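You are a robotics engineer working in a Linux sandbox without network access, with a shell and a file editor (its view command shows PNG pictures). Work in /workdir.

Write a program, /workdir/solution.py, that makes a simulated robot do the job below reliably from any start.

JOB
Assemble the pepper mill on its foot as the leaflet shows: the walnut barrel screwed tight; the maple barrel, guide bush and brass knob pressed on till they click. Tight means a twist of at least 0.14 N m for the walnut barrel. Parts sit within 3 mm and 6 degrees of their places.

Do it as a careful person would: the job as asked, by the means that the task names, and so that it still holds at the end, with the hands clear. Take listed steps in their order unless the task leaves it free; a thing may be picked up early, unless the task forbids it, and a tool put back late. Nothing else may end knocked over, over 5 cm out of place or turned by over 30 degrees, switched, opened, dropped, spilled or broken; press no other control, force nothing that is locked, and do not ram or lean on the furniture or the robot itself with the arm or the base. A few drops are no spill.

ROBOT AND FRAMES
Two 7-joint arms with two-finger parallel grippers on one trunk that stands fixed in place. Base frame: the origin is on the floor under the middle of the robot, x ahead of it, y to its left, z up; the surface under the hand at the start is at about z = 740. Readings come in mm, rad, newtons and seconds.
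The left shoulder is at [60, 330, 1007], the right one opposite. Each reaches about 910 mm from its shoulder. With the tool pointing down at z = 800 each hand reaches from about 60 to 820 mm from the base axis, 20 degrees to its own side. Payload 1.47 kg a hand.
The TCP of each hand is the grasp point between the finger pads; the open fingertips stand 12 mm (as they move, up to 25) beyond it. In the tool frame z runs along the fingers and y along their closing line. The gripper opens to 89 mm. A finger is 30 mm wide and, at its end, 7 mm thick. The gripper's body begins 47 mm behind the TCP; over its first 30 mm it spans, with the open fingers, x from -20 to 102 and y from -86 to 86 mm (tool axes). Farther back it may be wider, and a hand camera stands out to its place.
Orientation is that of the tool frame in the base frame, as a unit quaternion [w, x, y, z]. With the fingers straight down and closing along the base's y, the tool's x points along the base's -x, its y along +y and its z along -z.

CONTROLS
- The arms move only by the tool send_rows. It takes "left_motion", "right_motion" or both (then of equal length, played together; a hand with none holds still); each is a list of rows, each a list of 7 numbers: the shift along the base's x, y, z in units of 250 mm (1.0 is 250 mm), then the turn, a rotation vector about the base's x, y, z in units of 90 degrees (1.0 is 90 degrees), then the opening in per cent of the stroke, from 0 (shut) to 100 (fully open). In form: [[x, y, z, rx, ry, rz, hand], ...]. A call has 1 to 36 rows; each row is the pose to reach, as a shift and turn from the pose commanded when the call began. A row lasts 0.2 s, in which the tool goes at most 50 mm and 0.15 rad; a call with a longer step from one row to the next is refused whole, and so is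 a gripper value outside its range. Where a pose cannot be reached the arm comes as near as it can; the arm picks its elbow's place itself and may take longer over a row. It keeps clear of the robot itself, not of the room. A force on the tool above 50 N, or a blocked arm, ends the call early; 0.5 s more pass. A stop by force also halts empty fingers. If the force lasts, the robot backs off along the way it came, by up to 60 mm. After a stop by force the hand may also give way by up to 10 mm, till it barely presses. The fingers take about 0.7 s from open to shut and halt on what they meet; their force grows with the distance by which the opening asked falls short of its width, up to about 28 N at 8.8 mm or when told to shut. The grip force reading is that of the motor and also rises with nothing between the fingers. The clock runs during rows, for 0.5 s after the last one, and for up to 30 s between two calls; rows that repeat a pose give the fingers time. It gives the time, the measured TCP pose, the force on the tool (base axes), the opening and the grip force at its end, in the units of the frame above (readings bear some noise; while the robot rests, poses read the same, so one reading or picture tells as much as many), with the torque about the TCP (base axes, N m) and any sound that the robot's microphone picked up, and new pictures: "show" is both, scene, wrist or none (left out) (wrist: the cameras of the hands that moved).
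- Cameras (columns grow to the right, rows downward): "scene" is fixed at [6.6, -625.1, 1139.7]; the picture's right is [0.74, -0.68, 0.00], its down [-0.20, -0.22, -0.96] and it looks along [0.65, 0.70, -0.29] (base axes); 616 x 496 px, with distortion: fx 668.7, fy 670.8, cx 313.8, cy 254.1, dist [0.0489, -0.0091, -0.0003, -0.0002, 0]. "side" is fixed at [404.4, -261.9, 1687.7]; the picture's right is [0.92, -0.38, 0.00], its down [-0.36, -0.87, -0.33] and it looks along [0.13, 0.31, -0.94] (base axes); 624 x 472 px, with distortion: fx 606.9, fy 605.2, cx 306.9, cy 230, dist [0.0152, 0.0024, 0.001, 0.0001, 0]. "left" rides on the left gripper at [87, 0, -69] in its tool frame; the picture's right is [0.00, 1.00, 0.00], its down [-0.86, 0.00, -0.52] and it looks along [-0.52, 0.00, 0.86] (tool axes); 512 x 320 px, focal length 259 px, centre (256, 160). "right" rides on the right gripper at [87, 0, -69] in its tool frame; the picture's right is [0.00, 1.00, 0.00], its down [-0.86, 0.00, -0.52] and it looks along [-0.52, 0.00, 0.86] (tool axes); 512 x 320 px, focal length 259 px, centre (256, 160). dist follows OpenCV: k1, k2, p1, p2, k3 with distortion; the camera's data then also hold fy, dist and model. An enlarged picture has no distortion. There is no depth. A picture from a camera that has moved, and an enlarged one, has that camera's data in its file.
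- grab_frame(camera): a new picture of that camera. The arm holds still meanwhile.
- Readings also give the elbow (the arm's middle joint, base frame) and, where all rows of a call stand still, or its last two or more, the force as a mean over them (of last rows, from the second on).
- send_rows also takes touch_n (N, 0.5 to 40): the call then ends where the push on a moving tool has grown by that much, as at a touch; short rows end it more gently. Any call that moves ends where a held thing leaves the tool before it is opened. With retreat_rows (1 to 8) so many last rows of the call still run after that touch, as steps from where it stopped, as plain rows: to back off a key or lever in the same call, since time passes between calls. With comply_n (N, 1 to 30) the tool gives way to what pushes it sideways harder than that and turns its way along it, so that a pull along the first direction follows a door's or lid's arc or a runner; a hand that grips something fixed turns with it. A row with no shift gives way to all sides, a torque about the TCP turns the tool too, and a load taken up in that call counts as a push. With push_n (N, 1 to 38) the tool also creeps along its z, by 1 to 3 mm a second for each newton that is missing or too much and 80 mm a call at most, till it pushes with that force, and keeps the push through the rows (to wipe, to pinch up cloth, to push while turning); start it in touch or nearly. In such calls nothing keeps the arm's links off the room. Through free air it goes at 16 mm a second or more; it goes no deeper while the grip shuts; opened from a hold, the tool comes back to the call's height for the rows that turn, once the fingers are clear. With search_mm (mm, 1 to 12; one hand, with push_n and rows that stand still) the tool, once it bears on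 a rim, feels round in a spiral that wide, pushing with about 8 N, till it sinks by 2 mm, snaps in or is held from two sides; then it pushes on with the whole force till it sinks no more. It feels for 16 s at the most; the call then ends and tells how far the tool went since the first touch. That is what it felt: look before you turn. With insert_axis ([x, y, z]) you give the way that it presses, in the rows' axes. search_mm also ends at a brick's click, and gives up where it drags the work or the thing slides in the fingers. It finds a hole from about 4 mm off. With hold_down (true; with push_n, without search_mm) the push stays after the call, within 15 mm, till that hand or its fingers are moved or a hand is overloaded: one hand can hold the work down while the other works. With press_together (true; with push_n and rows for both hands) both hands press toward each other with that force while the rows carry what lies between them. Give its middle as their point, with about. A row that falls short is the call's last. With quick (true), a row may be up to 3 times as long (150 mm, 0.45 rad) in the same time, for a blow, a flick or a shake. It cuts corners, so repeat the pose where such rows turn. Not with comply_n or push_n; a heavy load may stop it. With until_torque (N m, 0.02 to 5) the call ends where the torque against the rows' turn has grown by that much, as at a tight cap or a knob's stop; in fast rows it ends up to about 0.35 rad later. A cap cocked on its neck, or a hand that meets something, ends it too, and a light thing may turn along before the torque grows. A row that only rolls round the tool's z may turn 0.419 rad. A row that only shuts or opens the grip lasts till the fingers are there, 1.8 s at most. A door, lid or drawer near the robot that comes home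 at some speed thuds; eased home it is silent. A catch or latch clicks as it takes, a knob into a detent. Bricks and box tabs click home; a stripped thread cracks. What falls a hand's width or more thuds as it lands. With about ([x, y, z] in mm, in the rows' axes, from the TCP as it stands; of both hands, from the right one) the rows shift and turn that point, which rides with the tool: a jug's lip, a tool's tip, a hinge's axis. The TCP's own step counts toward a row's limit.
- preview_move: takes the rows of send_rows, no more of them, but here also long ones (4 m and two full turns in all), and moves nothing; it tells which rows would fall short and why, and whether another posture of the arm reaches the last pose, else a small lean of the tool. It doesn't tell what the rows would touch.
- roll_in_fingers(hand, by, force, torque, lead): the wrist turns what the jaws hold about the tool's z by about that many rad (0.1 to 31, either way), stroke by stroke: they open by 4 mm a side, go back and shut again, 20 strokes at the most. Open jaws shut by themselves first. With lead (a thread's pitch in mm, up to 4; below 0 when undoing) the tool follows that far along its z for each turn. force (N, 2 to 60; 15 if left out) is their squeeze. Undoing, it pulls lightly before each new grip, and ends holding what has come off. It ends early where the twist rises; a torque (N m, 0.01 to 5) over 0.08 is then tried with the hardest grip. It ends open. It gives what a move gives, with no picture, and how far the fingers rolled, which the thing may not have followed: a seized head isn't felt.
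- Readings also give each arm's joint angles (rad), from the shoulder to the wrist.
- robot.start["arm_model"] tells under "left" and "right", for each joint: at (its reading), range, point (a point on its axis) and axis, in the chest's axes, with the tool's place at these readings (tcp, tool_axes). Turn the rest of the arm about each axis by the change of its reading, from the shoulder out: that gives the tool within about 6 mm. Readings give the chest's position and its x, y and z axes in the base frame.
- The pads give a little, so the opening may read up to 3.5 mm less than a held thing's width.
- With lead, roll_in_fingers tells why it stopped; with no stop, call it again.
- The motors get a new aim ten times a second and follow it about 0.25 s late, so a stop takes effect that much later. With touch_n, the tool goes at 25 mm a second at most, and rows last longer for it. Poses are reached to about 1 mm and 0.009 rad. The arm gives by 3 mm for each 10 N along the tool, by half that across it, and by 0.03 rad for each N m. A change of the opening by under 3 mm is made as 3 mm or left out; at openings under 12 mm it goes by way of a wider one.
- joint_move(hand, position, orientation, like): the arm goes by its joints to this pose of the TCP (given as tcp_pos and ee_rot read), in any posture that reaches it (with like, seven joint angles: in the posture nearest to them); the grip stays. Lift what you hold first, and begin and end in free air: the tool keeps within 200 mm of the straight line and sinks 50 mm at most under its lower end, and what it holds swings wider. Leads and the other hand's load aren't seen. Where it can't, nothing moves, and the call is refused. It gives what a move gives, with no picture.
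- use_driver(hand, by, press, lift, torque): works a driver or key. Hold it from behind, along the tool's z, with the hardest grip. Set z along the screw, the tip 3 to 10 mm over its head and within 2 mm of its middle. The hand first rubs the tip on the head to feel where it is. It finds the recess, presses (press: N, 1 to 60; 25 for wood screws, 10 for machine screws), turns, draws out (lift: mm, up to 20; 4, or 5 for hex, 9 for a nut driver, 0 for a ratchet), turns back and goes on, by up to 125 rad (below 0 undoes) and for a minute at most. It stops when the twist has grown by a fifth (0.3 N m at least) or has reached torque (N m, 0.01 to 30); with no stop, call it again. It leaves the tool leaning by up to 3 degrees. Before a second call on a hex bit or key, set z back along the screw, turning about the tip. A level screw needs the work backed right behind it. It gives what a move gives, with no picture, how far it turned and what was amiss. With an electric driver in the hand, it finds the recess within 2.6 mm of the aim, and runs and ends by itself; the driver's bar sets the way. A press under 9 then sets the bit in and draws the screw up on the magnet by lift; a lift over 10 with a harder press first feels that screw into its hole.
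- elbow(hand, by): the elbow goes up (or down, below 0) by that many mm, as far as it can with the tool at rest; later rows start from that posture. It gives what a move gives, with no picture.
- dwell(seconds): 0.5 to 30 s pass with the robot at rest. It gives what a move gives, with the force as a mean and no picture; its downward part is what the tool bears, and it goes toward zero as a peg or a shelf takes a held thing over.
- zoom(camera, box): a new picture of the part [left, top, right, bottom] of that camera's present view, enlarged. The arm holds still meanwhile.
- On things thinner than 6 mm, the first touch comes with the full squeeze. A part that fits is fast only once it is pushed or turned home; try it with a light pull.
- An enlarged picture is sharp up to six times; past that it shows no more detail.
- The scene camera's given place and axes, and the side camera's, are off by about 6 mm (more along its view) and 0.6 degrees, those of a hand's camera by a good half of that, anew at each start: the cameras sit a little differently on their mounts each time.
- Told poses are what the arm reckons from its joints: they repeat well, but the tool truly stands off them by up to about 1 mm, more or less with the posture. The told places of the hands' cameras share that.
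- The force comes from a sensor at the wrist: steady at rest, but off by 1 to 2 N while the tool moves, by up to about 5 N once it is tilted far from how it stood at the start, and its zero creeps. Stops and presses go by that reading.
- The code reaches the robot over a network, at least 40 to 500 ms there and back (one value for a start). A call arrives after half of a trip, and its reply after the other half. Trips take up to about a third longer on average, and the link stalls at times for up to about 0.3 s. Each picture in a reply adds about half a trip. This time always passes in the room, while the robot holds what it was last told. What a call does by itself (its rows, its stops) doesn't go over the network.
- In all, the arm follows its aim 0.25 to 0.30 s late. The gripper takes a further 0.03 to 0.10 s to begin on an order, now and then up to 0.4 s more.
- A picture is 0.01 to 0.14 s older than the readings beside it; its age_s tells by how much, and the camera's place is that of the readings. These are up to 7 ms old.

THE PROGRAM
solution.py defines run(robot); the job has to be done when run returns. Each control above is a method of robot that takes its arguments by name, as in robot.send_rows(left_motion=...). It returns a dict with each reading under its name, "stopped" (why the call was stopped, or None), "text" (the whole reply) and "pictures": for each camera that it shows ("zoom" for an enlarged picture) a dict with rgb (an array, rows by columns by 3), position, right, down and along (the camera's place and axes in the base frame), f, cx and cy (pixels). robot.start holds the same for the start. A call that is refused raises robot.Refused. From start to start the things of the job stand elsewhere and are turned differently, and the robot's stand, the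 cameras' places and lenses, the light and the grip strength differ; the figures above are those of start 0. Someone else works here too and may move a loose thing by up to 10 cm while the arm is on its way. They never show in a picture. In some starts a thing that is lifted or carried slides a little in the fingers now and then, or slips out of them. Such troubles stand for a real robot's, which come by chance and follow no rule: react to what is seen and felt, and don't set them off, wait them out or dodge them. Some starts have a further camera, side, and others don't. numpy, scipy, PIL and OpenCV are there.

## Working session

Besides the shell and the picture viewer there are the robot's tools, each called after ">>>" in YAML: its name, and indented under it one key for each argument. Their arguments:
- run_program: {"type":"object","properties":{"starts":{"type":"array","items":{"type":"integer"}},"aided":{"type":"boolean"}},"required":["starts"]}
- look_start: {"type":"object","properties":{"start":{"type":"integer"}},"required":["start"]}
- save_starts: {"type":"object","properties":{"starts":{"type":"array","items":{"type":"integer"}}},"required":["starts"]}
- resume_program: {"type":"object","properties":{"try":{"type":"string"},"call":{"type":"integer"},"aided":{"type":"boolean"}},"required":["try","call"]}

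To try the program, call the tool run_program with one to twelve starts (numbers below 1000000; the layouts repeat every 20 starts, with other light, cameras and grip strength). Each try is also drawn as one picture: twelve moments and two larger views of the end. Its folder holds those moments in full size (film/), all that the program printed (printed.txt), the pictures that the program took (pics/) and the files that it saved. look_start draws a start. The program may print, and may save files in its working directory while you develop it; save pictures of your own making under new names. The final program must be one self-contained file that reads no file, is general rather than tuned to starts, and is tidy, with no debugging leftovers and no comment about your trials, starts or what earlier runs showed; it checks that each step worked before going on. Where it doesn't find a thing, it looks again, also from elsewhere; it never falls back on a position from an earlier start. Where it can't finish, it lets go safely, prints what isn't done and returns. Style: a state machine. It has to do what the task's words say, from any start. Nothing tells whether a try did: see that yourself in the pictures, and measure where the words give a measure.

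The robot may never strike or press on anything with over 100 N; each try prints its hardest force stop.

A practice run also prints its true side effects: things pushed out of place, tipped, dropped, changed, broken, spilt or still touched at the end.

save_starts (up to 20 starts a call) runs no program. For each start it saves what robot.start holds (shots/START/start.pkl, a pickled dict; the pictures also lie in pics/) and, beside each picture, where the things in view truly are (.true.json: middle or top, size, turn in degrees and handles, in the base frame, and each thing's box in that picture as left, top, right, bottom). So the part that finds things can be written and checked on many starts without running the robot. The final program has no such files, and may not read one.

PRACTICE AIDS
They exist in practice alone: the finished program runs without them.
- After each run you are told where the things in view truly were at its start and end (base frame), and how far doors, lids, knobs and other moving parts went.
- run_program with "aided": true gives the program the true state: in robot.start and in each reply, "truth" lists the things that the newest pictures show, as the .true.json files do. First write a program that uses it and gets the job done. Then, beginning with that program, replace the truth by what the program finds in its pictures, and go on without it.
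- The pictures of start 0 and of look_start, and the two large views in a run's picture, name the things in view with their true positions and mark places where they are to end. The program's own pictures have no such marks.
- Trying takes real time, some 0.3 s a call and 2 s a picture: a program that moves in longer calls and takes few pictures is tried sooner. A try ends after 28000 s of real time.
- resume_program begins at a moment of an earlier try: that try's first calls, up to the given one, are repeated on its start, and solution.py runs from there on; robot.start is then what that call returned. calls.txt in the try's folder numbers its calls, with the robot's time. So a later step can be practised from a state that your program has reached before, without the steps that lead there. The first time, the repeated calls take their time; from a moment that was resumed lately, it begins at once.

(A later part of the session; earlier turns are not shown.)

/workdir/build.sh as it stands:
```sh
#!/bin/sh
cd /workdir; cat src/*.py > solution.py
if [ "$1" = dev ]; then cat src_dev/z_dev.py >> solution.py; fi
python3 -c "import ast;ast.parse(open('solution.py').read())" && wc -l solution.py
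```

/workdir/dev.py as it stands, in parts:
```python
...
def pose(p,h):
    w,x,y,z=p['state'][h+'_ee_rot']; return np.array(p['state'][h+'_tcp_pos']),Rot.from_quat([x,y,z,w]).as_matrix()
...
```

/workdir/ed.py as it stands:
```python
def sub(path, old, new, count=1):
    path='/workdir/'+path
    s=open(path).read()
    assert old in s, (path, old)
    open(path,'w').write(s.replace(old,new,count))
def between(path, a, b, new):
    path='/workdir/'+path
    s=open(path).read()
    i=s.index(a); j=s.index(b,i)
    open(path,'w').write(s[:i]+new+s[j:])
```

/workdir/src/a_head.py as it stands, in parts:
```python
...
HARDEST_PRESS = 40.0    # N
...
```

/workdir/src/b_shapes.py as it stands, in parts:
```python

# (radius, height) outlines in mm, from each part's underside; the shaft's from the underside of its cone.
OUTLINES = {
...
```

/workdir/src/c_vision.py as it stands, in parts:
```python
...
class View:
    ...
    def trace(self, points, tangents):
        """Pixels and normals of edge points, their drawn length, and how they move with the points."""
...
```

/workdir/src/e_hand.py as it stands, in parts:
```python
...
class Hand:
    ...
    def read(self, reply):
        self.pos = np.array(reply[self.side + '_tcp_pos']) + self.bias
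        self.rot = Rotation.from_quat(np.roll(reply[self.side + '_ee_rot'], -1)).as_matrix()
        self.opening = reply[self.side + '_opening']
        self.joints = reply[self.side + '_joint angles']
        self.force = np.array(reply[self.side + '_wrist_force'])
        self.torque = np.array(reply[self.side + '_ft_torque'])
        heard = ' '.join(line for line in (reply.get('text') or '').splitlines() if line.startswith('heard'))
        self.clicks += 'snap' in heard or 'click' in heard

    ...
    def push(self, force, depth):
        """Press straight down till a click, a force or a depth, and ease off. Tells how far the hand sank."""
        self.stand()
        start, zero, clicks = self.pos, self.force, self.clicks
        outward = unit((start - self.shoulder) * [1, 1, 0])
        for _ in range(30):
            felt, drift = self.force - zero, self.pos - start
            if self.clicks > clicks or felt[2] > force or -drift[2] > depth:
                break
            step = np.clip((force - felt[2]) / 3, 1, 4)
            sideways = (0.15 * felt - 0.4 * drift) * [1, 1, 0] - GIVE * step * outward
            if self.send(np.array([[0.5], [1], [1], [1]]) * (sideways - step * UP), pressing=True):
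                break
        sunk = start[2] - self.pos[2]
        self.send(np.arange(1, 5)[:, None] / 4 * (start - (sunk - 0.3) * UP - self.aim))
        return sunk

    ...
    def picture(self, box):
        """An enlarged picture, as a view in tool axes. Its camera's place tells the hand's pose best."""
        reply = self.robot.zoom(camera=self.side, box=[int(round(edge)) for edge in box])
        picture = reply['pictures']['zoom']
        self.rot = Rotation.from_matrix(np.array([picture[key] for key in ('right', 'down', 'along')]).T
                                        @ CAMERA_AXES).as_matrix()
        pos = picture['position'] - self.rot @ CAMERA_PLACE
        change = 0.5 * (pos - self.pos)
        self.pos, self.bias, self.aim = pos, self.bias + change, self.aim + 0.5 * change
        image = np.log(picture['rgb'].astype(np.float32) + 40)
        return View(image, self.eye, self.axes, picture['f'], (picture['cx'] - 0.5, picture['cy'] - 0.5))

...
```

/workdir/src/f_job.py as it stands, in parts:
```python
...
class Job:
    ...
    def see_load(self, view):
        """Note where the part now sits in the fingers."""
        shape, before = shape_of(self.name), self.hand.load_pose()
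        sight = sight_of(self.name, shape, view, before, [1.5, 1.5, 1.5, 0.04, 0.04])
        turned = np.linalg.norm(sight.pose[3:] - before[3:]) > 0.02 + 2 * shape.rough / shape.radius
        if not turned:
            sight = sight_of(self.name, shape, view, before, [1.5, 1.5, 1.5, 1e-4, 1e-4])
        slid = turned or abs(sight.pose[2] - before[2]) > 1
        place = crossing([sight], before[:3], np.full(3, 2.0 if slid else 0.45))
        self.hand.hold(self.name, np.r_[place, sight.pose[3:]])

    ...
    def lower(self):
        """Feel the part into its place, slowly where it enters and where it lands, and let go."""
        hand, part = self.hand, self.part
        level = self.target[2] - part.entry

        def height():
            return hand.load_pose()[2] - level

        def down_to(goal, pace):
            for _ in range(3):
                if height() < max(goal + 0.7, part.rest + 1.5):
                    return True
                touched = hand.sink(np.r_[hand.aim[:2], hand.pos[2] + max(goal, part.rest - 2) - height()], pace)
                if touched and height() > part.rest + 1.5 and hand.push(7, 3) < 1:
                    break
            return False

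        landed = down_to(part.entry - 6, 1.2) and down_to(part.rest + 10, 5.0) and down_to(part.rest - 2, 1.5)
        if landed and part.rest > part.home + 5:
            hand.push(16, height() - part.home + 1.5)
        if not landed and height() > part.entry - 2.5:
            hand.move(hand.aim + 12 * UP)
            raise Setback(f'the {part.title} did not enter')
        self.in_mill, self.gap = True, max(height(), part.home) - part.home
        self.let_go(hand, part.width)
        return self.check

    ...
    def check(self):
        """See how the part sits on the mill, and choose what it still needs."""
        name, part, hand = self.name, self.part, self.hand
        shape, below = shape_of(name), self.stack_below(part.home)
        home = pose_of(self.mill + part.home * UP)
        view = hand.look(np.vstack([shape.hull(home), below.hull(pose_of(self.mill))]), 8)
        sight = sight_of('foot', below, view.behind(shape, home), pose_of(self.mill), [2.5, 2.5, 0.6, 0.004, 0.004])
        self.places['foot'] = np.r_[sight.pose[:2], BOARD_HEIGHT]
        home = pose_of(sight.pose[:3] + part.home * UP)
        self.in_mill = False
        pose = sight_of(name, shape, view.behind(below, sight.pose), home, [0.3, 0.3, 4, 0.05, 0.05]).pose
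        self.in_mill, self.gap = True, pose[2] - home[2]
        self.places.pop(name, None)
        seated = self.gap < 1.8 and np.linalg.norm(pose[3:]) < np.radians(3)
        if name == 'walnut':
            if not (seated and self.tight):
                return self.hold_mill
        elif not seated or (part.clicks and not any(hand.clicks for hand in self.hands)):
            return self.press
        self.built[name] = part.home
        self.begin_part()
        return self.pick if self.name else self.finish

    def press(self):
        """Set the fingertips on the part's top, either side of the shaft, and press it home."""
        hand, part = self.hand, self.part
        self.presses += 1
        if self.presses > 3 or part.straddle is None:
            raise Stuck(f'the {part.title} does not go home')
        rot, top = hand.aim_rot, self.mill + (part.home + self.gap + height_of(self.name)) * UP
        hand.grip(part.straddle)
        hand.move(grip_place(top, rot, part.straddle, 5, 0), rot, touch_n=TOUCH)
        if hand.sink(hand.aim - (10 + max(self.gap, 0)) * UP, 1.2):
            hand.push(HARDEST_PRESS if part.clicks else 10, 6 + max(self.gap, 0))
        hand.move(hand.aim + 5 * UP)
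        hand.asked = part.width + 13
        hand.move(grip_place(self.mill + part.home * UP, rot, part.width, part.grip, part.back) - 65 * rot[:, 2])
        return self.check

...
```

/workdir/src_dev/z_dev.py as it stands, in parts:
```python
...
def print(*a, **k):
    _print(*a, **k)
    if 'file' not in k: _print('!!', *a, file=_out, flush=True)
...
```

>>> run_program:
  starts: [4,5,6,7,8,9]
  aided: true

```text
start 4: the program ran to its end; ended at 786 s after 426 calls; force stops 0; side effects: none; picture: runs/019_start4/film.png
truly, at the start (base frame, mm): mill foot middle [510.0, 5.0, 766.0], turned -90.0 degrees; grinder shaft middle [560.0, 100.0, 830.0], turned -90.0 degrees; coil spring middle [385.0, 95.0, 761.0], turned -90.0 degrees; ring burr middle [385.0, 185.0, 765.0], turned -90.0 degrees; blue spring seat middle [475.0, 105.0, 758.0], turned -90.0 degrees; purple band middle [385.0, -95.0, 758.0], turned -90.0 degrees; domed mill head middle [490.0, -190.0, 771.0], turned -90.0 degrees; steel collar middle [465.0, -100.0, 758.0], turned -90.0 degrees; walnut barrel middle [555.0, -100.0, 788.0], turned -90.0 degrees; maple barrel middle [555.0, 190.0, 775.0], turned -90.0 degrees; guide bush middle [385.0, -185.0, 762.0], turned -90.0 degrees; brass knob middle [465.0, 190.0, 763.0], turned -90.0 degrees; assembly board middle [470.0, 5.0, 747.0], turned -90.0 degrees; yellow cloth middle [495.0, 460.0, 762.0], its own corners [[438.0, 520.0, 741.0], [389.0, 419.0, 744.0], [574.0, 459.0, 741.0], [538.0, 572.0, 741.0]], 24% lying open
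truly, at the end (base frame, mm): mill foot middle [510.0, 6.0, 766.0], turned -90.0 degrees; grinder shaft middle [510.0, 5.0, 838.0], turned -101.0 degrees; coil spring middle [509.0, 5.0, 783.0], turned -90.0 degrees; ring burr middle [509.0, 5.0, 773.0], turned -101.0 degrees; blue spring seat middle [509.0, 5.0, 794.0], turned -97.0 degrees; purple band middle [509.0, 6.0, 825.0], turned -89.0 degrees; domed mill head middle [510.0, 6.0, 888.0], turned -71.0 degrees; steel collar middle [510.0, 5.0, 909.0], turned -82.0 degrees; walnut barrel middle [510.0, 6.0, 804.0], turned -85.0 degrees; maple barrel middle [510.0, 6.0, 850.0], turned -110.0 degrees; guide bush middle [510.0, 6.0, 872.0], turned -78.0 degrees; brass knob middle [510.0, 5.0, 923.0], turned -107.0 degrees; yellow cloth middle [495.0, 460.0, 762.0], its own corners [[438.0, 520.0, 741.0], [389.0, 419.0, 744.0], [574.0, 459.0, 741.0], [538.0, 572.0, 741.0]], 24% lying open; assembly board middle [470.0, 5.0, 747.0], turned -90.0 degrees
calls 426 robot time 786.1

start 5: the program ran to its end; ended at 902 s after 424 calls; force stops 0; side effects: none; picture: runs/019_start5/film.png
truly, at the start (base frame, mm): mill foot middle [660.0, 55.0, 766.0], turned -90.0 degrees; grinder shaft middle [710.0, 150.0, 830.0], turned -90.0 degrees; coil spring middle [535.0, 145.0, 761.0], turned -90.0 degrees; ring burr middle [535.0, 235.0, 765.0], turned -90.0 degrees; blue spring seat middle [625.0, 155.0, 758.0], turned -90.0 degrees; purple band middle [535.0, -45.0, 758.0], turned -90.0 degrees; domed mill head middle [640.0, -140.0, 771.0], turned -90.0 degrees; steel collar middle [615.0, -50.0, 758.0], turned -90.0 degrees; walnut barrel middle [705.0, -50.0, 788.0], turned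 -90.0 degrees; maple barrel middle [705.0, 240.0, 775.0], turned -90.0 degrees; guide bush middle [535.0, -135.0, 762.0], turned -90.0 degrees; brass knob middle [615.0, 240.0, 763.0], turned -90.0 degrees; assembly board middle [620.0, 55.0, 747.0], turned -90.0 degrees
truly, at the end (base frame, mm): mill foot middle [662.0, 57.0, 766.0], turned -90.0 degrees; grinder shaft middle [662.0, 57.0, 838.0], turned -100.0 degrees; coil spring middle [662.0, 57.0, 783.0], turned -92.0 degrees; ring burr middle [662.0, 57.0, 773.0], turned -105.0 degrees; blue spring seat middle [662.0, 57.0, 794.0], turned -87.0 degrees; purple band middle [662.0, 57.0, 825.0], turned -82.0 degrees; domed mill head middle [662.0, 57.0, 888.0], turned -75.0 degrees; steel collar middle [615.0, -50.0, 758.0], turned -90.0 degrees; walnut barrel middle [662.0, 57.0, 804.0], turned -84.0 degrees; maple barrel middle [662.0, 57.0, 850.0], turned -107.0 degrees; guide bush middle [662.0, 57.0, 872.0], turned -80.0 degrees; brass knob middle [615.0, 240.0, 763.0], turned -90.0 degrees; yellow cloth middle [645.0, 510.0, 762.0], its own corners [[588.0, 570.0, 741.0], [539.0, 469.0, 744.0], [723.0, 510.0, 741.0], [687.0, 622.0, 741.0]], 24% lying open
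Setback: the purple band is not where it should be
Stuck: the domed head does not go home
Not done: domed head, steel collar, brass knob
calls 424 robot time 902.3

start 6: the program ran to its end; ended at 771 s after 432 calls; force stops 0; side effects: none; picture: runs/019_start6/film.png
truly, at the start (base frame, mm): mill foot middle [586.0, 6.0, 766.0], turned -89.0 degrees; grinder shaft middle [634.0, 102.0, 830.0], turned -89.0 degrees; coil spring middle [460.0, 93.0, 761.0], turned -89.0 degrees; ring burr middle [458.0, 183.0, 765.0], turned -89.0 degrees; blue spring seat middle [549.0, 105.0, 758.0], turned -89.0 degrees; purple band middle [463.0, -97.0, 758.0], turned -89.0 degrees; domed mill head middle [570.0, -190.0, 771.0], turned -89.0 degrees; steel collar middle [543.0, -100.0, 758.0], turned -89.0 degrees; walnut barrel middle [633.0, -99.0, 788.0], turned -89.0 degrees; maple barrel middle [628.0, 191.0, 775.0], turned -89.0 degrees; guide bush middle [465.0, -187.0, 762.0], turned -89.0 degrees; brass knob middle [538.0, 190.0, 763.0], turned -89.0 degrees; assembly board middle [546.0, 5.0, 747.0], turned -89.0 degrees; yellow cloth middle [545.0, 460.0, 762.0], its own corners [[488.0, 520.0, 741.0], [439.0, 419.0, 744.0], [624.0, 459.0, 741.0], [588.0, 572.0, 741.0]], 24% lying open
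truly, at the end (base frame, mm): mill foot middle [587.0, 7.0, 766.0], turned -89.0 degrees; grinder shaft middle [587.0, 7.0, 838.0], turned -99.0 degrees; coil spring middle [587.0, 6.0, 783.0], turned -92.0 degrees; ring burr middle [587.0, 6.0, 773.0], turned -100.0 degrees; blue spring seat middle [587.0, 6.0, 794.0], turned -95.0 degrees; purple band middle [587.0, 7.0, 825.0], turned -86.0 degrees; domed mill head middle [587.0, 7.0, 888.0], turned -72.0 degrees; steel collar middle [587.0, 7.0, 909.0], turned -82.0 degrees; walnut barrel middle [587.0, 7.0, 804.0], turned -89.0 degrees; maple barrel middle [587.0, 7.0, 850.0], turned -107.0 degrees; guide bush middle [587.0, 7.0, 872.0], turned -73.0 degrees; brass knob middle [587.0, 7.0, 923.0], turned -105.0 degrees; yellow cloth middle [545.0, 460.0, 762.0], its own corners [[488.0, 520.0, 741.0], [439.0, 419.0, 744.0], [624.0, 459.0, 741.0], [588.0, 572.0, 741.0]], 24% lying open; assembly board middle [546.0, 5.0, 747.0], turned -89.0 degrees
calls 432 robot time 771.1

start 7: the program ran to its end; ended at 829 s after 441 calls; force stops 0; side effects: none; picture: runs/019_start7/film.png
truly, at the start (base frame, mm): mill foot middle [660.0, 5.0, 766.0], turned -90.0 degrees; grinder shaft middle [710.0, 100.0, 830.0], turned -90.0 degrees; coil spring middle [535.0, 95.0, 761.0], turned -90.0 degrees; ring burr middle [535.0, 185.0, 765.0], turned -90.0 degrees; blue spring seat middle [625.0, 105.0, 758.0], turned -90.0 degrees; purple band middle [535.0, -95.0, 758.0], turned -90.0 degrees; domed mill head middle [640.0, -190.0, 771.0], turned -90.0 degrees; steel collar middle [615.0, -100.0, 758.0], turned -90.0 degrees; walnut barrel middle [705.0, -100.0, 788.0], turned -90.0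 degrees; maple barrel middle [705.0, 190.0, 775.0], turned -90.0 degrees; guide bush middle [535.0, -185.0, 762.0], turned -90.0 degrees; brass knob middle [615.0, 190.0, 763.0], turned -90.0 degrees; assembly board middle [620.0, 5.0, 747.0], turned -90.0 degrees; yellow cloth middle [645.0, 460.0, 762.0], its own corners [[588.0, 520.0, 741.0], [539.0, 419.0, 744.0], [724.0, 459.0, 741.0], [688.0, 572.0, 741.0]], 24% lying open
truly, at the end (base frame, mm): mill foot middle [661.0, 4.0, 766.0], turned -89.0 degrees; grinder shaft middle [660.0, 4.0, 838.0], turned -102.0 degrees; coil spring middle [661.0, 4.0, 783.0], turned -97.0 degrees; ring burr middle [661.0, 5.0, 773.0], turned -101.0 degrees; blue spring seat middle [660.0, 4.0, 794.0], turned -86.0 degrees; purple band middle [660.0, 5.0, 825.0], turned -90.0 degrees; domed mill head middle [661.0, 4.0, 888.0], turned -74.0 degrees; steel collar middle [660.0, 4.0, 909.0], turned -84.0 degrees; walnut barrel middle [661.0, 4.0, 804.0], turned -88.0 degrees; maple barrel middle [661.0, 4.0, 850.0], turned -106.0 degrees; guide bush middle [661.0, 4.0, 872.0], turned -78.0 degrees; brass knob middle [660.0, 4.0, 923.0], turned -104.0 degrees; yellow cloth middle [645.0, 460.0, 762.0], its own corners [[588.0, 520.0, 741.0], [539.0, 419.0, 744.0], [724.0, 459.0, 741.0], [688.0, 572.0, 741.0]], 24% lying open
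Setback: the purple band is not where it should be
calls 441 robot time 828.6

start 8: the program ran to its end; ended at 840 s after 437 calls; force stops 0; side effects: none; picture: runs/019_start8/film.png
truly, at the start (base frame, mm): mill foot middle [618.0, 56.0, 766.0], turned -85.0 degrees; grinder shaft middle [660.0, 155.0, 830.0], turned -85.0 degrees; coil spring middle [486.0, 134.0, 761.0], turned -85.0 degrees; ring burr middle [478.0, 224.0, 765.0], turned -85.0 degrees; blue spring seat middle [575.0, 152.0, 758.0], turned -85.0 degrees; purple band middle [503.0, -55.0, 758.0], turned -85.0 degrees; domed mill head middle [616.0, -140.0, 771.0], turned -85.0 degrees; steel collar middle [583.0, -53.0, 758.0], turned -85.0 degrees; walnut barrel middle [673.0, -45.0, 788.0], turned -85.0 degrees; maple barrel middle [647.0, 244.0, 775.0], turned -85.0 degrees; guide bush middle [511.0, -145.0, 762.0], turned -85.0 degrees; brass knob middle [557.0, 236.0, 763.0], turned -85.0 degrees; assembly board middle [579.0, 52.0, 747.0], turned -85.0 degrees
truly, at the end (base frame, mm): mill foot middle [619.0, 54.0, 766.0], turned -87.0 degrees; grinder shaft middle [619.0, 54.0, 839.0], turned -97.0 degrees; coil spring middle [619.0, 54.0, 783.0], turned -90.0 degrees; ring burr middle [618.0, 54.0, 773.0], turned -97.0 degrees; blue spring seat middle [619.0, 54.0, 794.0], turned -85.0 degrees; purple band middle [618.0, 54.0, 825.0], turned -84.0 degrees; domed mill head middle [619.0, 54.0, 889.0], turned -68.0 degrees; steel collar middle [619.0, 54.0, 910.0], turned -79.0 degrees; walnut barrel middle [619.0, 54.0, 804.0], turned -70.0 degrees; maple barrel middle [619.0, 54.0, 851.0], turned -106.0 degrees; guide bush middle [619.0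, 54.0, 873.0], turned -76.0 degrees; brass knob middle [619.0, 54.0, 923.0], turned -100.0 degrees; yellow cloth middle [595.0, 510.0, 762.0], its own corners [[538.0, 570.0, 741.0], [489.0, 469.0, 744.0], [674.0, 509.0, 741.0], [638.0, 622.0, 741.0]], 24% lying open; assembly board middle [579.0, 52.0, 747.0], turned -85.0 degrees
calls 437 robot time 839.9

start 9: the program ran to its end; ended at 785 s after 429 calls; force stops 0; side effects: none; picture: runs/019_start9/film.png
truly, at the start (base frame, mm): mill foot middle [563.0, 104.0, 766.0], turned -86.0 degrees; grinder shaft middle [607.0, 202.0, 830.0], turned -86.0 degrees; coil spring middle [432.0, 186.0, 761.0], turned -86.0 degrees; ring burr middle [427.0, 276.0, 765.0], turned -86.0 degrees; blue spring seat middle [522.0, 201.0, 758.0], turned -86.0 degrees; purple band middle [444.0, -4.0, 758.0], turned -86.0 degrees; domed mill head middle [555.0, -92.0, 771.0], turned -86.0 degrees; steel collar middle [524.0, -4.0, 758.0], turned -86.0 degrees; walnut barrel middle [614.0, 2.0, 788.0], turned -86.0 degrees; maple barrel middle [596.0, 291.0, 775.0], turned -86.0 degrees; guide bush middle [450.0, -94.0, 762.0], turned -86.0 degrees; brass knob middle [506.0, 286.0, 763.0], turned -86.0 degrees; assembly board middle [523.0, 101.0, 747.0], turned -86.0 degrees; yellow cloth middle [545.0, 560.0, 762.0], its own corners [[488.0, 620.0, 741.0], [439.0, 519.0, 744.0], [624.0, 559.0, 741.0], [588.0, 672.0, 741.0]], 24% lying open; leaflet middle [834.0, 163.0, 873.0], turned -103.0 degrees
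truly, at the end (base frame, mm): mill foot middle [564.0, 104.0, 766.0], turned -87.0 degrees; grinder shaft middle [564.0, 104.0, 838.0], turned -99.0 degrees; coil spring middle [564.0, 104.0, 783.0], turned -90.0 degrees; ring burr middle [564.0, 104.0, 773.0], turned -113.0 degrees; blue spring seat middle [564.0, 104.0, 794.0], turned -85.0 degrees; purple band middle [563.0, 104.0, 825.0], turned -86.0 degrees; domed mill head middle [564.0, 105.0, 888.0], turned -71.0 degrees; steel collar middle [564.0, 105.0, 909.0], turned -80.0 degrees; walnut barrel middle [564.0, 104.0, 804.0], turned -70.0 degrees; maple barrel middle [564.0, 104.0, 850.0], turned -109.0 degrees; guide bush middle [564.0, 104.0, 872.0], turned -79.0 degrees; brass knob middle [564.0, 104.0, 923.0], turned -104.0 degrees; yellow cloth middle [545.0, 560.0, 762.0], its own corners [[488.0, 620.0, 741.0], [439.0, 519.0, 744.0], [624.0, 559.0, 741.0], [588.0, 672.0, 741.0]], 24% lying open; assembly board middle [523.0, 101.0, 747.0], turned -86.0 degrees
calls 429 robot time 785.0
```

```bash
cd /workdir; cat > summ.py <<'EOF'
import sys,re,glob
for pat in sys.argv[1:]:
  for f in sorted(glob.glob(f'/workdir/runs/{pat}*/trace.txt')):
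    L=open(f).read().split('\n'); out=[]; st=''; maxF=0; low=[]; tw=[]
    for l in L:
        if l.startswith('=='): st=l.split()[1]; nm=l.split()[2]
        m=re.search(r'#(\d+) see (\w+) +\[(.*?)\] lean \[(.*?)\] d \[(.*?)\] share (\S+)',l)
        if m:
            le=[float(x) for x in m[4].split()]; d=[float(x) for x in m[5].split()]
            if float(m[6])<.56: low.append(f'#{m[1]}{m[2]}:{m[6]}')
            if st=='check' and m[2]!='foot' and (abs(d[2])>.9 or max(map(abs,le))>1.5): out.append(f'{nm}:gap{d[2]:.1f}/{(le[0]**2+le[1]**2)**.5:.1f}d')
        m=re.search(r'press \[.*F \[(.*?)\]',l)
        if m: maxF=max(maxF,float(m[1].split()[2]))
        m=re.search(r'push sunk (\S+) clicks (\d)',l)
        if m: out.append(f'{nm}:{st[0]}{maxF:.0f}N/{m[1]}'+('*' if m[2]!='0' else '')); maxF=0
        m=re.search(r'twist (\S+)',l)
        if m: tw.append(m[1]); maxF=0
        if l.startswith('!!') and 'calls' not in l: out.append('<'+l[3:60]+'>')
        if re.search('thud|crack|reach|above 50|blocked',l): out.append('['+l.strip()[:70]+']')
    print(f.split('/')[-2],' '.join(out),'| twist',*tw,'| low',*low)
EOF
python3 summ.py 019; grep -B8 "purple band is not" runs/019_start[57]/trace.txt | cut -c1-200;  sed -n '/== lower head/,$p' runs/019_start5/trace.txt | grep "see " | cut -c1-170
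```

```text
019_start4 walnut:gap5.0/0.2d maple:l13N/6.9* bush:l3N/4.5 bush:gap1.2/0.1d bush:p27N/1.8* knob:gap1.4/1.3d knob:p24N/1.6* | twist -0.066 0.111 0.117 | low
019_start5 coil:gap0.5/2.1d walnut:gap4.7/0.3d walnut:gap0.9/0.4d <Setback: the purple band is not where it should be> band:l0N/4.7 maple:l14N/8.1* bush:gap1.7/1.7d bush:p23N/1.9* head:gap-0.1/3.8d head:p12N/0.3 head:gap-0.0/3.7d head:p12N/0.1 head:gap-0.0/4.2d head:p11N/0.2 head:gap-0.0/3.8d <Stuck: the domed head does not go home> <Not done: domed head, steel collar, brass knob> | twist 0.079 0.233 0.246 0.269 | low #245band:0.19
019_start6 walnut:gap4.9/0.1d maple:l16N/9.7 maple:gap4.1/1.6d maple:p17N/4.8* bush:gap1.6/0.9d bush:p12N/1.4* knob:gap1.4/3.1d knob:p16N/1.5* knob:gap-0.3/3.0d | twist -0.060 0.168 | low
019_start7 walnut:gap5.1/0.1d <Setback: the purple band is not where it should be> maple:l15N/8.0* bush:gap1.9/1.2d bush:p16N/1.8* knob:gap1.3/1.1d knob:p24N/1.6* | twist 0.009 0.171 0.185 0.206 | low #249band:0.20
019_start8 walnut:gap4.7/0.4d maple:l16N/10.1 maple:gap3.8/1.3d maple:p13N/3.0* maple:gap1.8/0.7d bush:gap2.9/0.4d bush:p12N/1.7* bush:gap1.1/0.3d knob:gap0.9/2.2d knob:p26N/1.4* | twist -0.084 0.074 0.098 | low
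019_start9 walnut:gap4.9/0.1d maple:l20N/10.5* maple:gap0.9/1.6d bush:gap2.1/1.6d bush:p27N/2.5* knob:gap1.5/2.5d knob:p16N/1.4* | twist 0.025 0.070 0.063 0.130 0.226 | low
runs/019_start5/trace.txt-  #233 see walnut [662.29  55.6  771.06] lean [-0.4 -0.1] d [0.08 0.23 0.92] share 0.80 TRUE [661.0, 55.0] z[769.0, 838.0] t0
runs/019_start5/trace.txt-  #233 check 
runs/019_start5/trace.txt-== pick band  #233 t=515
runs/019_start5/trace.txt-  #241 see band   [534.48 -43.86 753.88] lean [0.  0.1] d [ 0.07  2.32 -0.12] share 0.88 TRUE [535.0, -45.0] z[754.0, 762.0] t0
runs/019_start5/trace.txt-        -> [534.41 -43.84 753.96]
runs/019_start5/trace.txt-  #243 see band   [534.91 -43.79 753.92] lean [0.1 0.2] d [ 0.5   0.05 -0.04] share 0.81 TRUE [535.0, -45.0] z[754.0, 762.0] t0
runs/019_start5/trace.txt-        -> [534.6  -43.76 754.02]
runs/019_start5/trace.txt-  #245 see band   [535.64 -42.51 754.66] lean [-0.1 -0.2] d [1.05 1.25 0.65] share 0.19 TRUE [597.0, 22.0] z[754.0, 762.0] t0
runs/019_start5/trace.txt:!! Setback: the purple band is not where it should be
--
runs/019_start7/trace.txt-  #237 see walnut [660.41   3.25 770.78] lean [-0.4 -0.2] d [0.12 0.21 0.56] share 0.81 TRUE [661.0, 4.0] z[769.0, 838.0] t0
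runs/019_start7/trace.txt-  #237 check 
runs/019_start7/trace.txt-== pick band  #237 t=461
runs/019_start7/trace.txt-  #245 see band   [534.24 -94.99 754.5 ] lean [-0.  -0.1] d [-0.67  0.32  0.5 ] share 0.88 TRUE [535.0, -95.0] z[754.0, 762.0] t0
runs/019_start7/trace.txt-        -> [534.54 -95.09 754.18]
runs/019_start7/trace.txt-  #247 see band   [533.97 -94.98 754.35] lean [ 0. -0.] d [-0.57  0.11  0.17] share 0.82 TRUE [535.0, -95.0] z[754.0, 762.0] t0
runs/019_start7/trace.txt-        -> [534.29 -95.07 754.22]
runs/019_start7/trace.txt-  #249 see band   [535.04 -95.19 754.56] lean [ 0. -0.] d [ 0.74 -0.12  0.34] share 0.20 TRUE [584.0, -34.0] z[754.0, 762.0] t0
runs/019_start7/trace.txt:!! Setback: the purple band is not where it should be
  #377 see foot   [661.29  58.34 754.16] lean [0.1 0.2] d [-0.44  0.04  0.16] share 0.93 TRUE [662.0, 57.0] z[754.0, 778.0] t0
  #377 see head   [661.44  58.02 871.09] lean [-1.5 -3.5] d [ 0.15 -0.32 -0.07] share 0.83 TRUE [662.0, 57.0] z[871.0, 905.0] t0
  #392 see foot   [661.15  58.58 754.24] lean [0.1 0.2] d [-0.14  0.24  0.24] share 0.92 TRUE [662.0, 57.0] z[754.0, 778.0] t0
  #392 see head   [661.19  58.31 871.24] lean [-1.4 -3.4] d [ 0.04 -0.28 -0.  ] share 0.84 TRUE [662.0, 57.0] z[871.0, 905.0] t0
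  #407 see foot   [661.2   58.42 754.31] lean [0.1 0.2] d [ 0.05 -0.16  0.31] share 0.92 TRUE [662.0, 57.0] z[754.0, 778.0] t0
  #407 see head   [661.26  58.11 871.28] lean [-1.7 -3.8] d [ 0.06 -0.31 -0.03] share 0.84 TRUE [662.0, 57.0] z[871.0, 905.0] t0
  #422 see foot   [661.07  58.5  754.26] lean [0.1 0.2] d [-0.14  0.08  0.26] share 0.92 TRUE [662.0, 57.0] z[754.0, 778.0] t0
  #422 see head   [661.07  58.29 871.26] lean [-1.4 -3.5] d [ 0.   -0.2  -0.01] share 0.85 TRUE [662.0, 57.0] z[871.0, 905.0] t0
```

```bash
cd /workdir && for s in 4 5 6 7 8 9; do echo "-- $s"; grep -B1 -A14 "torque grew" runs/019_start$s/trace.txt | grep "twist\|press" | cut -c1-150; done; sed -n '/== lower maple/,/== pick head/p' runs/019_start8/trace.txt | grep -v "^        ->" | cut -c1-170
```

```text
-- 4
      #224 press [506.14   9.61 854.93] aim [0. 0. 0.] F [0.6 0.6 0.3] T [-0.01  0.05 -0.24]
      #226 twist -0.066 [0.5 0.4 0. ] [-0.06  0.05 -0.05] [ 0.5  0.4 -0.2] [-0.03  0.11  0.07]
      #228 press [506.54   9.81 854.93] aim [-0.27 -0.16  0.  ] F [0.6 0.1 0.2] T [-0.01  0.1   0.08]
      #229 twist 0.111 [0.8 0.4 0.1] [-0.01  0.06  0.12] [ 0.7  0.3 -0.2] [-0.03  0.11 -0.12]
      #230 press [506.64   9.91 854.93] aim [-0.24 -0.21  0.  ] F [0.2 0.2 0.1] T [-0.01  0.06  0.15]
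      #231 twist 0.117 [0.2 0.3 0. ] [-0.04  0.06  0.14] [ 0.8  0.3 -0.2] [-0.05  0.13 -0.11]
-- 5
      #219 press [662.07  61.02 854.94] aim [0. 0. 0.] F [-1.8  0.2  0.4] T [-0.06 -0.16  0.01]
      #221 twist 0.079 [-1.3  0.6  0.4] [-0.04 -0.14  0.12] [-0.7 -0.1 -0.3] [-0.05 -0.05 -0.02]
      #223 press [662.47  61.12 855.04] aim [-0.29 -0.12 -0.1 ] F [-1.3  0.5  0.5] T [-0.05 -0.17  0.29]
      #224 twist 0.233 [-1.8  0.5  0.3] [-0.05 -0.16  0.28] [-0.4 -0.1 -0.3] [-0.03 -0.05 -0.17]
      #225 press [662.67  61.02 854.74] aim [-0.36 -0.02  0.2 ] F [-2.3  0.7  0.8] T [-0.04 -0.15  0.29]
      #226 twist 0.246 [-2.1  0.5  0.4] [-0.05 -0.17  0.3 ] [ 0.  -0.2 -0.5] [-0.02 -0.01 -0.18]
      #227 press [662.67  61.12 854.74] aim [-0.23 -0.13  0.2 ] F [-2.2  0.6  0.5] T [-0.05 -0.16  0.31]
      #228 twist 0.269 [-2.1  0.6  0.3] [-0.06 -0.16  0.31] [-0.3 -0.2 -0.4] [-0.01 -0.03 -0.21]
-- 6
      #221 press [589.04  12.98 855.54] aim [0. 0. 0.] F [ 0.  -0.3  2.1] T [-0.07 -0.11 -0.13]
      #223 twist -0.060 [-0.8  0.6  0.4] [-0.01 -0.1   0.06] [1.8 1.  0.2] [-0.18  0.14  0.15]
      #225 press [589.44  13.08 855.54] aim [-0.22 -0.15  0.02] F [-0.7  0.8  0.5] T [-0.03 -0.1   0.31]
      #226 twist 0.168 [-1.   0.9  0.4] [-0.04 -0.1   0.31] [1.2 2.1 0.3] [-0.23  0.15 -0.05]
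-- 7
      #223 press [659.02   9.8  855.45] aim [0. 0. 0.] F [ 0.4  0.3 -0.3] T [-0.14  0.   -0.2 ]
      #225 twist 0.009 [-0.2  0.2 -0.4] [-0.09 -0.03 -0.02] [-0.5  0.  -0.1] [-0.05 -0.02 -0.03]
      #227 press [659.52  10.1  855.55] aim [-0.24 -0.17 -0.09] F [0.3 0.5 0. ] T [-0.14  0.03  0.13]
      #228 twist 0.171 [ 0.   0.7 -0.1] [-0.15  0.02  0.13] [-0.8  0.2 -0.3] [-0.04  0.   -0.2 ]
      #229 press [660.12  10.   855.55] aim [-0.69 -0.05 -0.09] F [-0.6  0.7 -0.4] T [-0.16 -0.03  0.16]
      #230 twist 0.185 [-0.4  0.5 -0.6] [-0.15 -0.02  0.15] [ 0.   0.5 -0.3] [-0.04  0.01 -0.22]
      #231 press [659.82  10.2  855.65] aim [-0.24 -0.23 -0.19] F [-0.4  1.5 -0.4] T [-0.11  0.    0.19]
      #232 twist 0.206 [ 0.4  1.7 -0.4] [-0.09 -0.03  0.19] [-0.9 -0.1 -0.1] [-0.03 -0.02 -0.21]
-- 8
      #221 press [618.7   60.83 854.71] aim [0. 0. 0.] F [ 1.4 -0.5 -0.4] T [ 0.02  0.16 -0.26]
      #223 twist -0.084 [ 1.1 -0.3 -0.5] [ 0.02  0.16 -0.09] [ 1.2 -1.1 -0.5] [0.1  0.13 0.06]
      #225 press [619.1   61.03 854.81] aim [-0.25 -0.21 -0.06] F [ 0.8 -0.2  0.4] T [0.04 0.2  0.07]
      #226 twist 0.074 [ 1.4 -0.4 -0.3] [0.05 0.2  0.06] [ 0.6 -0.8 -0.5] [ 0.11  0.13 -0.1 ]
      #227 press [619.2   60.83 854.91] aim [-0.2  -0.04 -0.16] F [ 1.  -0.6 -0.3] T [0.06 0.18 0.09]
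      #228 twist 0.098 [ 0.9 -0.6 -0.3] [0.06 0.19 0.09] [ 0.8 -0.6 -0.5] [ 0.09  0.14 -0.12]
-- 9
      #222 press [557.9  109.04 855.27] aim [0. 0. 0.] F [-1.4 -0.3  0.4] T [ 0.02 -0.13 -0.09]
      #224 twist 0.025 [-1.2 -0.1  0.6] [ 0.06 -0.1   0.09] [ 0.3  0.1 -0.4] [0.02 0.08 0.04]
      #226 press [558.   109.34 855.27] aim [ 0.   -0.19  0.02] F [-0.6  0.2  0.7] T [ 0.04 -0.08  0.1 ]
      #227 twist 0.070 [-1.   0.2  0.8] [ 0.03 -0.09  0.11] [ 0.3 -0.2 -0.2] [ 0.01  0.07 -0.03]
      #228 press [557.8  109.84 855.47] aim [ 0.31 -0.59 -0.18] F [-1.   0.   0.3] T [ 0.08 -0.11  0.11]
      #229 twist 0.063 [-0.5  0.   0.3] [ 0.05 -0.11  0.1 ] [-0.1 -0.4 -0.3] [ 0.04  0.06 -0.02]
      #230 press [557.9  110.14 855.57] aim [ 0.32 -0.79 -0.27] F [-1.4 -0.3  0.1] T [ 0.03 -0.1   0.19]
      #231 twist 0.130 [-1.5 -0.4  0. ] [ 0.02 -0.13  0.19] [ 0.6  0.  -0.5] [ 0.03  0.1  -0.07]
      #232 press [558.   110.34 855.57] aim [ 0.33 -0.89 -0.27] F [-1.4 -0.1  0.3] T [-0.02 -0.13  0.28]
      #233 twist 0.226 [-1.3 -0.1  0.3] [ 0.01 -0.12  0.28] [ 0.3  0.1 -0.3] [ 0.02  0.07 -0.17]
== lower maple  #283 t=579
  #284 sink left touched False pos [614.26  53.45 886.35] load [618.58  55.02 837.44] F [0.7 0.2 2.1] op 52.7
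      #285 press [614.26  53.45 886.35] aim [-0.38  0.14 -1.5 ] F [0.8 0.3 2.4] T [ 0.05  0.01 -0.03]
      #286 press [614.26  53.55 885.05] aim [-1.27  0.49 -4.2 ] F [0.4 0.6 6.6] T [ 0.07  0.   -0.02]
      #287 press [613.96  53.75 883.85] aim [-1.91  0.73 -6.93] F [ 0.2  1.  10.5] T [ 0.12 -0.02 -0.01]
      #288 press [613.76  53.85 883.45] aim [-2.27  0.91 -9.17] F [ 1.3  0.6 12.7] T [ 0.07 -0.06 -0.03]
      #289 press [613.86  53.25 882.65] aim [ -2.52   1.61 -10.27] F [ 0.9  0.3 15.1] T [ 0.05 -0.09 -0.03]
      #290 press [613.86  53.05 881.95] aim [ -2.59   2.01 -10.67] F [ 0.9  0.1 15.3] T [ 0.06 -0.07 -0.02]
      #291 press [613.66  53.15 880.75] aim [ -2.45   2.15 -10.5 ] F [ 1.4 -0.5 15.7] T [ 0.01 -0.06 -0.03]
      #292 press [614.06  52.95 880.15] aim [ -2.74   2.46 -10.9 ] F [ 0.4 -0.3 15.6] T [ 0.04 -0.04 -0.03]
      #293 press [613.96  53.45 878.65] aim [ -2.85   2.19 -10.4 ] F [ 1.3 -0.8 15.7] T [ 0.03 -0.08 -0.02]
      #294 press [613.96  53.45 878.65] aim [ -2.87   2.13 -11.4 ] F [ 1.4 -1.  15.6] T [ 0.07 -0.07 -0.01]
      #295 press [613.86  53.55 877.65] aim [ -2.79   1.95 -11.4 ] F [ 1.4 -0.9 15.6] T [ 0.04 -0.07 -0.02]
      #296 press [614.16  53.05 876.25] aim [ -3.06   2.34 -11.  ] F [ 0.6  0.  15.3] T [ 0.06 -0.07 -0.01]
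  #297 push sunk 10.1 clicks 0
  #298 grip left asked 66 opening 66.4 pos [614.06  52.75 876.35]
== check maple  #299 t=604
  #300 see foot   [617.72  55.12 754.57] lean [-0.1  0.1] d [-0.13  0.11  0.14] share 0.78 TRUE [618.0, 54.0] z[754.0, 778.0] t0
  #300 see maple  [617.51  55.21 833.41] lean [0.7 1.1] d [-0.21  0.09  3.84] share 0.83 TRUE [619.0, 54.0] z[832.0, 876.0] t1
  #300 check 
== press maple  #300 t=604
  #301 grip left asked 28 opening 28.3 pos [577.16  40.9  927.94]
    #303 send_rows ["stopped in row 8 (left hand): the force on the tool changed by as much as was asked; the commanded pose now lies on the row's line, as far along as t
  #303 sink left touched True pos [615.06  54.2  904.44] load  F [0.6 0.4 0. ] op 28.3
      #304 press [615.06  54.2  904.54] aim [ 0.   0.  -0.1] F [0.7 0.4 0. ] T [ 0.04  0.04 -0.03]
      #305 press [615.06  54.2  904.34] aim [-0.9   0.44 -3.9 ] F [0.3 0.7 5.7] T [ 0.15  0.05 -0.03]
      #306 press [614.86  55.1  903.54] aim [-1.65  0.03 -7.1 ] F [-0.6  1.7 10.4] T [ 0.17  0.03 -0.03]
    #307 send_rows ['heard: snap']
      #307 press [614.06  55.1  901.54] aim [-1.86  0.31 -9.1 ] F [-0.1  1.6 12.8] T [ 0.17  0.   -0.02]
  #308 push sunk 3.0 clicks 1
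== check maple  #310 t=622
  #311 see foot   [618.11  55.45 754.2 ] lean [-0.1  0. ] d [0.4  0.33 0.2 ] share 0.82 TRUE [619.0, 54.0] z[754.0, 778.0] t0
  #311 see maple  [617.82  55.42 830.99] lean [-0.7 -0. ] d [-0.3  -0.03  1.79] share 0.83 TRUE [618.0, 54.0] z[830.0, 873.0] t1
  #311 check 
== pick bush  #311 t=622
  #315 see bush   [ 511.69 -143.39  753.93] lean [0.1 0.2] d [-1.05  1.62 -0.07] share 0.82 TRUE [511.0, -145.0] z[754.0, 770.0] t0
  #317 see bush   [ 511.51 -143.84  754.01] lean [0.1 0. ] d [-0.13 -0.47  0.03] share 0.79 TRUE [511.0, -145.0] z[754.0, 770.0] t0
  #319 see bush   [ 511.39 -144.02  754.06] lean [ 0.1 -0. ] d [-0.11 -0.34  0.03] share 0.71 TRUE [511.0, -145.0] z[754.0, 770.0] t0
  #320 sink right touched False pos [ 507.18 -142.19  790.43] load  F [-0.5  0.   0. ] op 49.6
  #321 grip right asked 0 opening 31.9 pos [ 507.08 -142.09  790.33]
== carry bush  #322 t=645
  #325 see foot   [619.57  54.52 921.37] lean [0.2 0.3] d [ 1.46 -0.93 -0.63] share 0.92 TRUE [619.0, 54.0] z[754.0, 778.0] t0
  #327 see foot   [619.66  54.9  921.83] lean [0.1 0.2] d [ 0.8  -0.01 -0.09] share 0.95 TRUE [619.0, 54.0] z[754.0, 778.0] t0
  #330 see bush   [619.14  54.36 933.58] lean [-0.1  0.2] d [-0.23  0.06 -0.01] share 0.77 TRUE [619.0, 54.0] z[934.0, 950.0] t0
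  #330 see bush   [619.46  54.26 933.54] lean [-0.3 -0.1] d [ 0.09 -0.04 -0.05] share 0.75 TRUE [619.0, 54.0] z[934.0, 950.0] t0
  #330 see foot   [618.65  54.58 922.05] lean [0.3 0.8] d [-0.4  -0.27  0.03] share 0.90 TRUE [619.0, 54.0] z[754.0, 778.0] t0
== lower bush  #331 t=659
  #332 sink right touched False pos [614.36  55.11 952.96] load [619.    54.17 916.68] F [-0.1 -0.3 -0.3] op 31.9
  #333 sink right touched False pos [614.46  55.41 951.66] load [619.1   54.47 915.38] F [-0.2  0.  -0.1] op 31.9
  #334 sink right touched False pos [614.36  56.01 912.36] load [619.    55.07 876.08] F [ 0.2  0.2 -0.5] op 31.9
    #335 send_rows ["stopped in row 9 (right hand): the force on the tool changed by as much as was asked; the commanded pose now lies on the row's line, as far along as 
  #335 sink right touched True pos [614.66  56.01 903.16] load [619.3   55.07 866.88] F [ 0.  -0.3  0.9] op 31.9
  #336 grip right asked 45 opening 44.7 pos [614.66  56.01 903.16]
== check bush  #337 t=670
  #338 see foot   [619.34  55.24 753.67] lean [-0.   0.1] d [ 1.23 -0.2  -0.33] share 0.80 TRUE [619.0, 54.0] z[754.0, 778.0] t0
  #338 see bush   [619.45  55.24 866.54] lean [-0.4 -0.1] d [0.1  0.   2.88] share 0.82 TRUE [618.0, 54.0] z[867.0, 883.0] t1
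  #338 check 
== press bush  #338 t=670
  #339 grip right asked 12 opening 12.0 pos [575.86  62.97 954.97]
    #341 send_rows ["stopped in row 9 (right hand): the force on the tool changed by as much as was asked; the commanded pose now lies on the row's line, as far along as 
  #341 sink right touched True pos [616.56  56.17 911.57] load  F [ 0.  -0.2  1.2] op 12.0
      #342 press [616.66  56.17 911.57] aim [-0.1  0.   0. ] F [ 0.1 -0.1  0.7] T [ 0.    0.03 -0.01]
      #343 press [615.86  55.57 911.47] aim [-0.12  0.03 -3.9 ] F [0.4 0.1 4.8] T [-0.02 -0.05 -0.01]
      #344 press [615.96  55.97 911.27] aim [-0.68 -0.67 -7.7 ] F [-0.1 -0.4  9.3] T [-0.05 -0.04 -0.01]
    #345 send_rows ['heard: snap']
      #345 press [615.96  55.47 909.87] aim [ -1.25  -0.71 -10.3 ] F [-0.1 -0.4 12.1] T [-0.07 -0.05 -0.02]
  #346 push sunk 1.7 clicks 1
== check bush  #348 t=688
  #349 see foot   [619.41  55.42 753.64] lean [ 0.2 -0.1] d [ 0.07  0.17 -0.36] share 0.76 TRUE [619.0, 54.0] z[754.0, 778.0] t0
  #349 see bush   [619.49  55.07 864.76] lean [ 0.1 -0.3] d [ 0.07 -0.35  1.12] share 0.82 TRUE [618.0, 54.0] z[865.0, 881.0] t0
  #349 check 
== pick head  #349 t=688
```

```bash
cd /workdir && cat > inhand.py <<'EOF'
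import sys,re,glob,collections,numpy as np
T=collections.defaultdict(list)
for pat in sys.argv[1:]:
  for f in sorted(glob.glob(f'/workdir/runs/{pat}*/trace.txt')):
    st='';seen=False
    for l in open(f):
        if l.startswith('=='): st=l.split()[1]; nm=l.split()[2]; seen=False
        m=re.search(r'#(\d+) see (\w+) +\[(.*?)\] lean \[(.*?)\] d \[(.*?)\] share (\S+)(.*)',l)
        if m and st=='carry' and m[2]!='foot' and not seen:
            seen=True; le=np.array(m[4].split(),float); d=np.array(m[5].split(),float)
            T[nm].append('%s%.1f/%.1f/%.1f%s'%(f.split('/')[-2][1:].replace('_start','s')+':' if abs(d[2])>1 or np.hypot(*le)>2.5 or np.hypot(*d[:2])>2.2 else '',np.hypot(*d[:2]),d[2],np.hypot(*le),m[7].split()[-1] if m[7].strip() and m[7].split()[-1]!='t0' else ''))
for k,v in T.items(): print(k,*v)
EOF
python3 inhand.py 017 018 019
```

```text
shaft 1.4/0.6/1.7 0.4/-0.3/1.4 0.7/0.1/1.1 1.3/0.3/0.8 0.8/0.4/0.8 1.5/0.1/2.1 1.2/0.4/2.1 1.4/-0.0/1.1 1.0/0.1/1.6 0.8/0.4/1.4t1
coil 17s1:1.0/1.4/2.0 17s2:0.4/1.7/1.7 0.5/0.1/1.4t1 0.7/0.9/1.8 19s4:1.1/1.3/1.8 0.8/0.5/1.7 0.4/0.5/1.3 1.4/-0.1/2.0t1 0.5/0.2/2.4t1 0.8/0.7/2.3
burr 0.2/0.1/1.1t1 0.4/0.1/0.2 0.5/0.1/0.4 0.9/-0.1/0.1 0.2/0.1/0.2 0.2/0.3/0.2 0.2/0.3/0.4 19s7:0.3/1.5/0.3 0.4/0.2/0.6 0.1/0.3/0.0
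seat 1.2/-0.1/0.2 1.4/-0.3/0.4 1.6/-0.3/0.2 0.7/0.1/0.2 0.5/0.0/0.3 1.5/0.1/0.2 0.9/-0.1/0.4 0.2/0.3/0.3 0.4/-0.2/0.1 0.5/-0.1/0.1
walnut 1.0/-0.2/0.5t1 0.4/0.1/0.6 0.1/0.1/0.4 0.4/0.1/0.4 0.6/-0.4/0.4 0.9/-0.1/0.2 1.1/0.1/0.4 0.3/-0.3/0.2 0.4/-0.1/0.4 0.1/-0.0/0.2
band 0.6/0.0/0.2 0.6/0.3/0.4 0.5/-0.3/0.4 1.4/-0.0/0.2 1.0/-0.1/0.1 0.1/-0.0/0.1 1.0/0.0/0.2 0.6/-0.1/0.1 1.5/-0.2/0.4
maple 0.2/-0.4/0.1 0.7/0.1/0.1 0.2/-0.1/0.0 0.4/0.1/0.3 0.3/0.1/0.3 0.5/-0.3/0.5 0.2/0.3/0.2 0.3/0.2/0.2 0.4/0.1/0.3
bush 0.4/0.0/0.2 0.7/-0.1/0.4 0.3/-0.1/0.4 0.3/-0.3/0.2 0.5/0.1/0.3 0.7/0.1/0.1 0.2/-0.0/0.2 0.8/-0.0/0.2
head 0.7/0.1/1.5 1.8/0.5/0.3 1.2/0.2/1.1 0.8/-0.2/0.8 1.2/-0.2/0.4 1.2/0.1/1.1 1.3/-0.3/0.6 0.5/-0.1/0.6
collar 1.9/-0.2/0.5 0.6/-0.1/0.3 0.1/0.1/0.0 0.3/-0.1/0.1 0.8/-0.2/0.3 1.1/-0.3/0.3
knob 18s2:3.8/-0.7/2.4 1.5/0.1/2.4 2.2/0.0/2.2 0.8/-0.1/0.2 19s8:3.6/-0.3/2.6t1 2.2/-0.2/1.8
```

```bash
cd /workdir && python3 - <<'EOF'
from ed import *
sub('src/b_shapes.py',"# (radius, height) outlines","DOMED = ('head', 'knob')    # their outlines hardly show a lean\n\n# (radius, height) outlines")
sub('src/f_job.py',"        turned = np.linalg.norm(sight.pose[3:] - before[3:]) > 0.02 + 2 * shape.rough / shape.radius\n",
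"        doubt = 0.1 if self.name in DOMED else 0.02 + 2 * shape.rough / shape.radius\n        turned = np.linalg.norm(sight.pose[3:] - before[3:]) > doubt\n")
sub('src/f_job.py',"        seated = self.gap < 1.8 and np.linalg.norm(pose[3:]) < np.radians(3)\n",
"        seated = self.gap < 1.8 and (name in DOMED or np.linalg.norm(pose[3:]) < np.radians(4.5))\n")
sub('src/f_job.py',"hand.push(16, height() - part.home + 1.5)","hand.push(10, 3)")
sub('src/f_job.py',"elif not seated or (part.clicks and not any(hand.clicks for hand in self.hands)):","elif not seated or (part.clicks and not any(hand.clicks for hand in self.hands) and self.presses < 2):")
sub('src/f_job.py',"hand.push(HARDEST_PRESS if part.clicks else 10, 6 + max(self.gap, 0))","hand.push(HARDEST_PRESS if part.clicks else 10, 5 + max(self.gap, 0))")
sub('src/e_hand.py','''        heard = ' '.join''','''        self.listen(reply)

    def listen(self, reply):
        heard = ' '.join''')
sub('src/e_hand.py',"        picture = reply['pictures']['zoom']\n","        self.listen(reply)\n        picture = reply['pictures']['zoom']\n")
sub('src/e_hand.py','''        """Press straight down till a click, a force or a depth, and ease off. Tells how far the hand sank."""''',
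'''        """Press straight down to a force, a depth or a little past a click, and ease off. Tells how far it sank."""''')
sub('src/e_hand.py','''            if self.clicks > clicks or felt[2] > force or -drift[2] > depth:
                break
''','''            if self.clicks > clicks:
                force, clicks = min(force, felt[2] + 6), self.clicks
            if felt[2] > force - 0.5 or -drift[2] > depth:
                break
''')
EOF
./build.sh dev
```

```text
1249 solution.py
```

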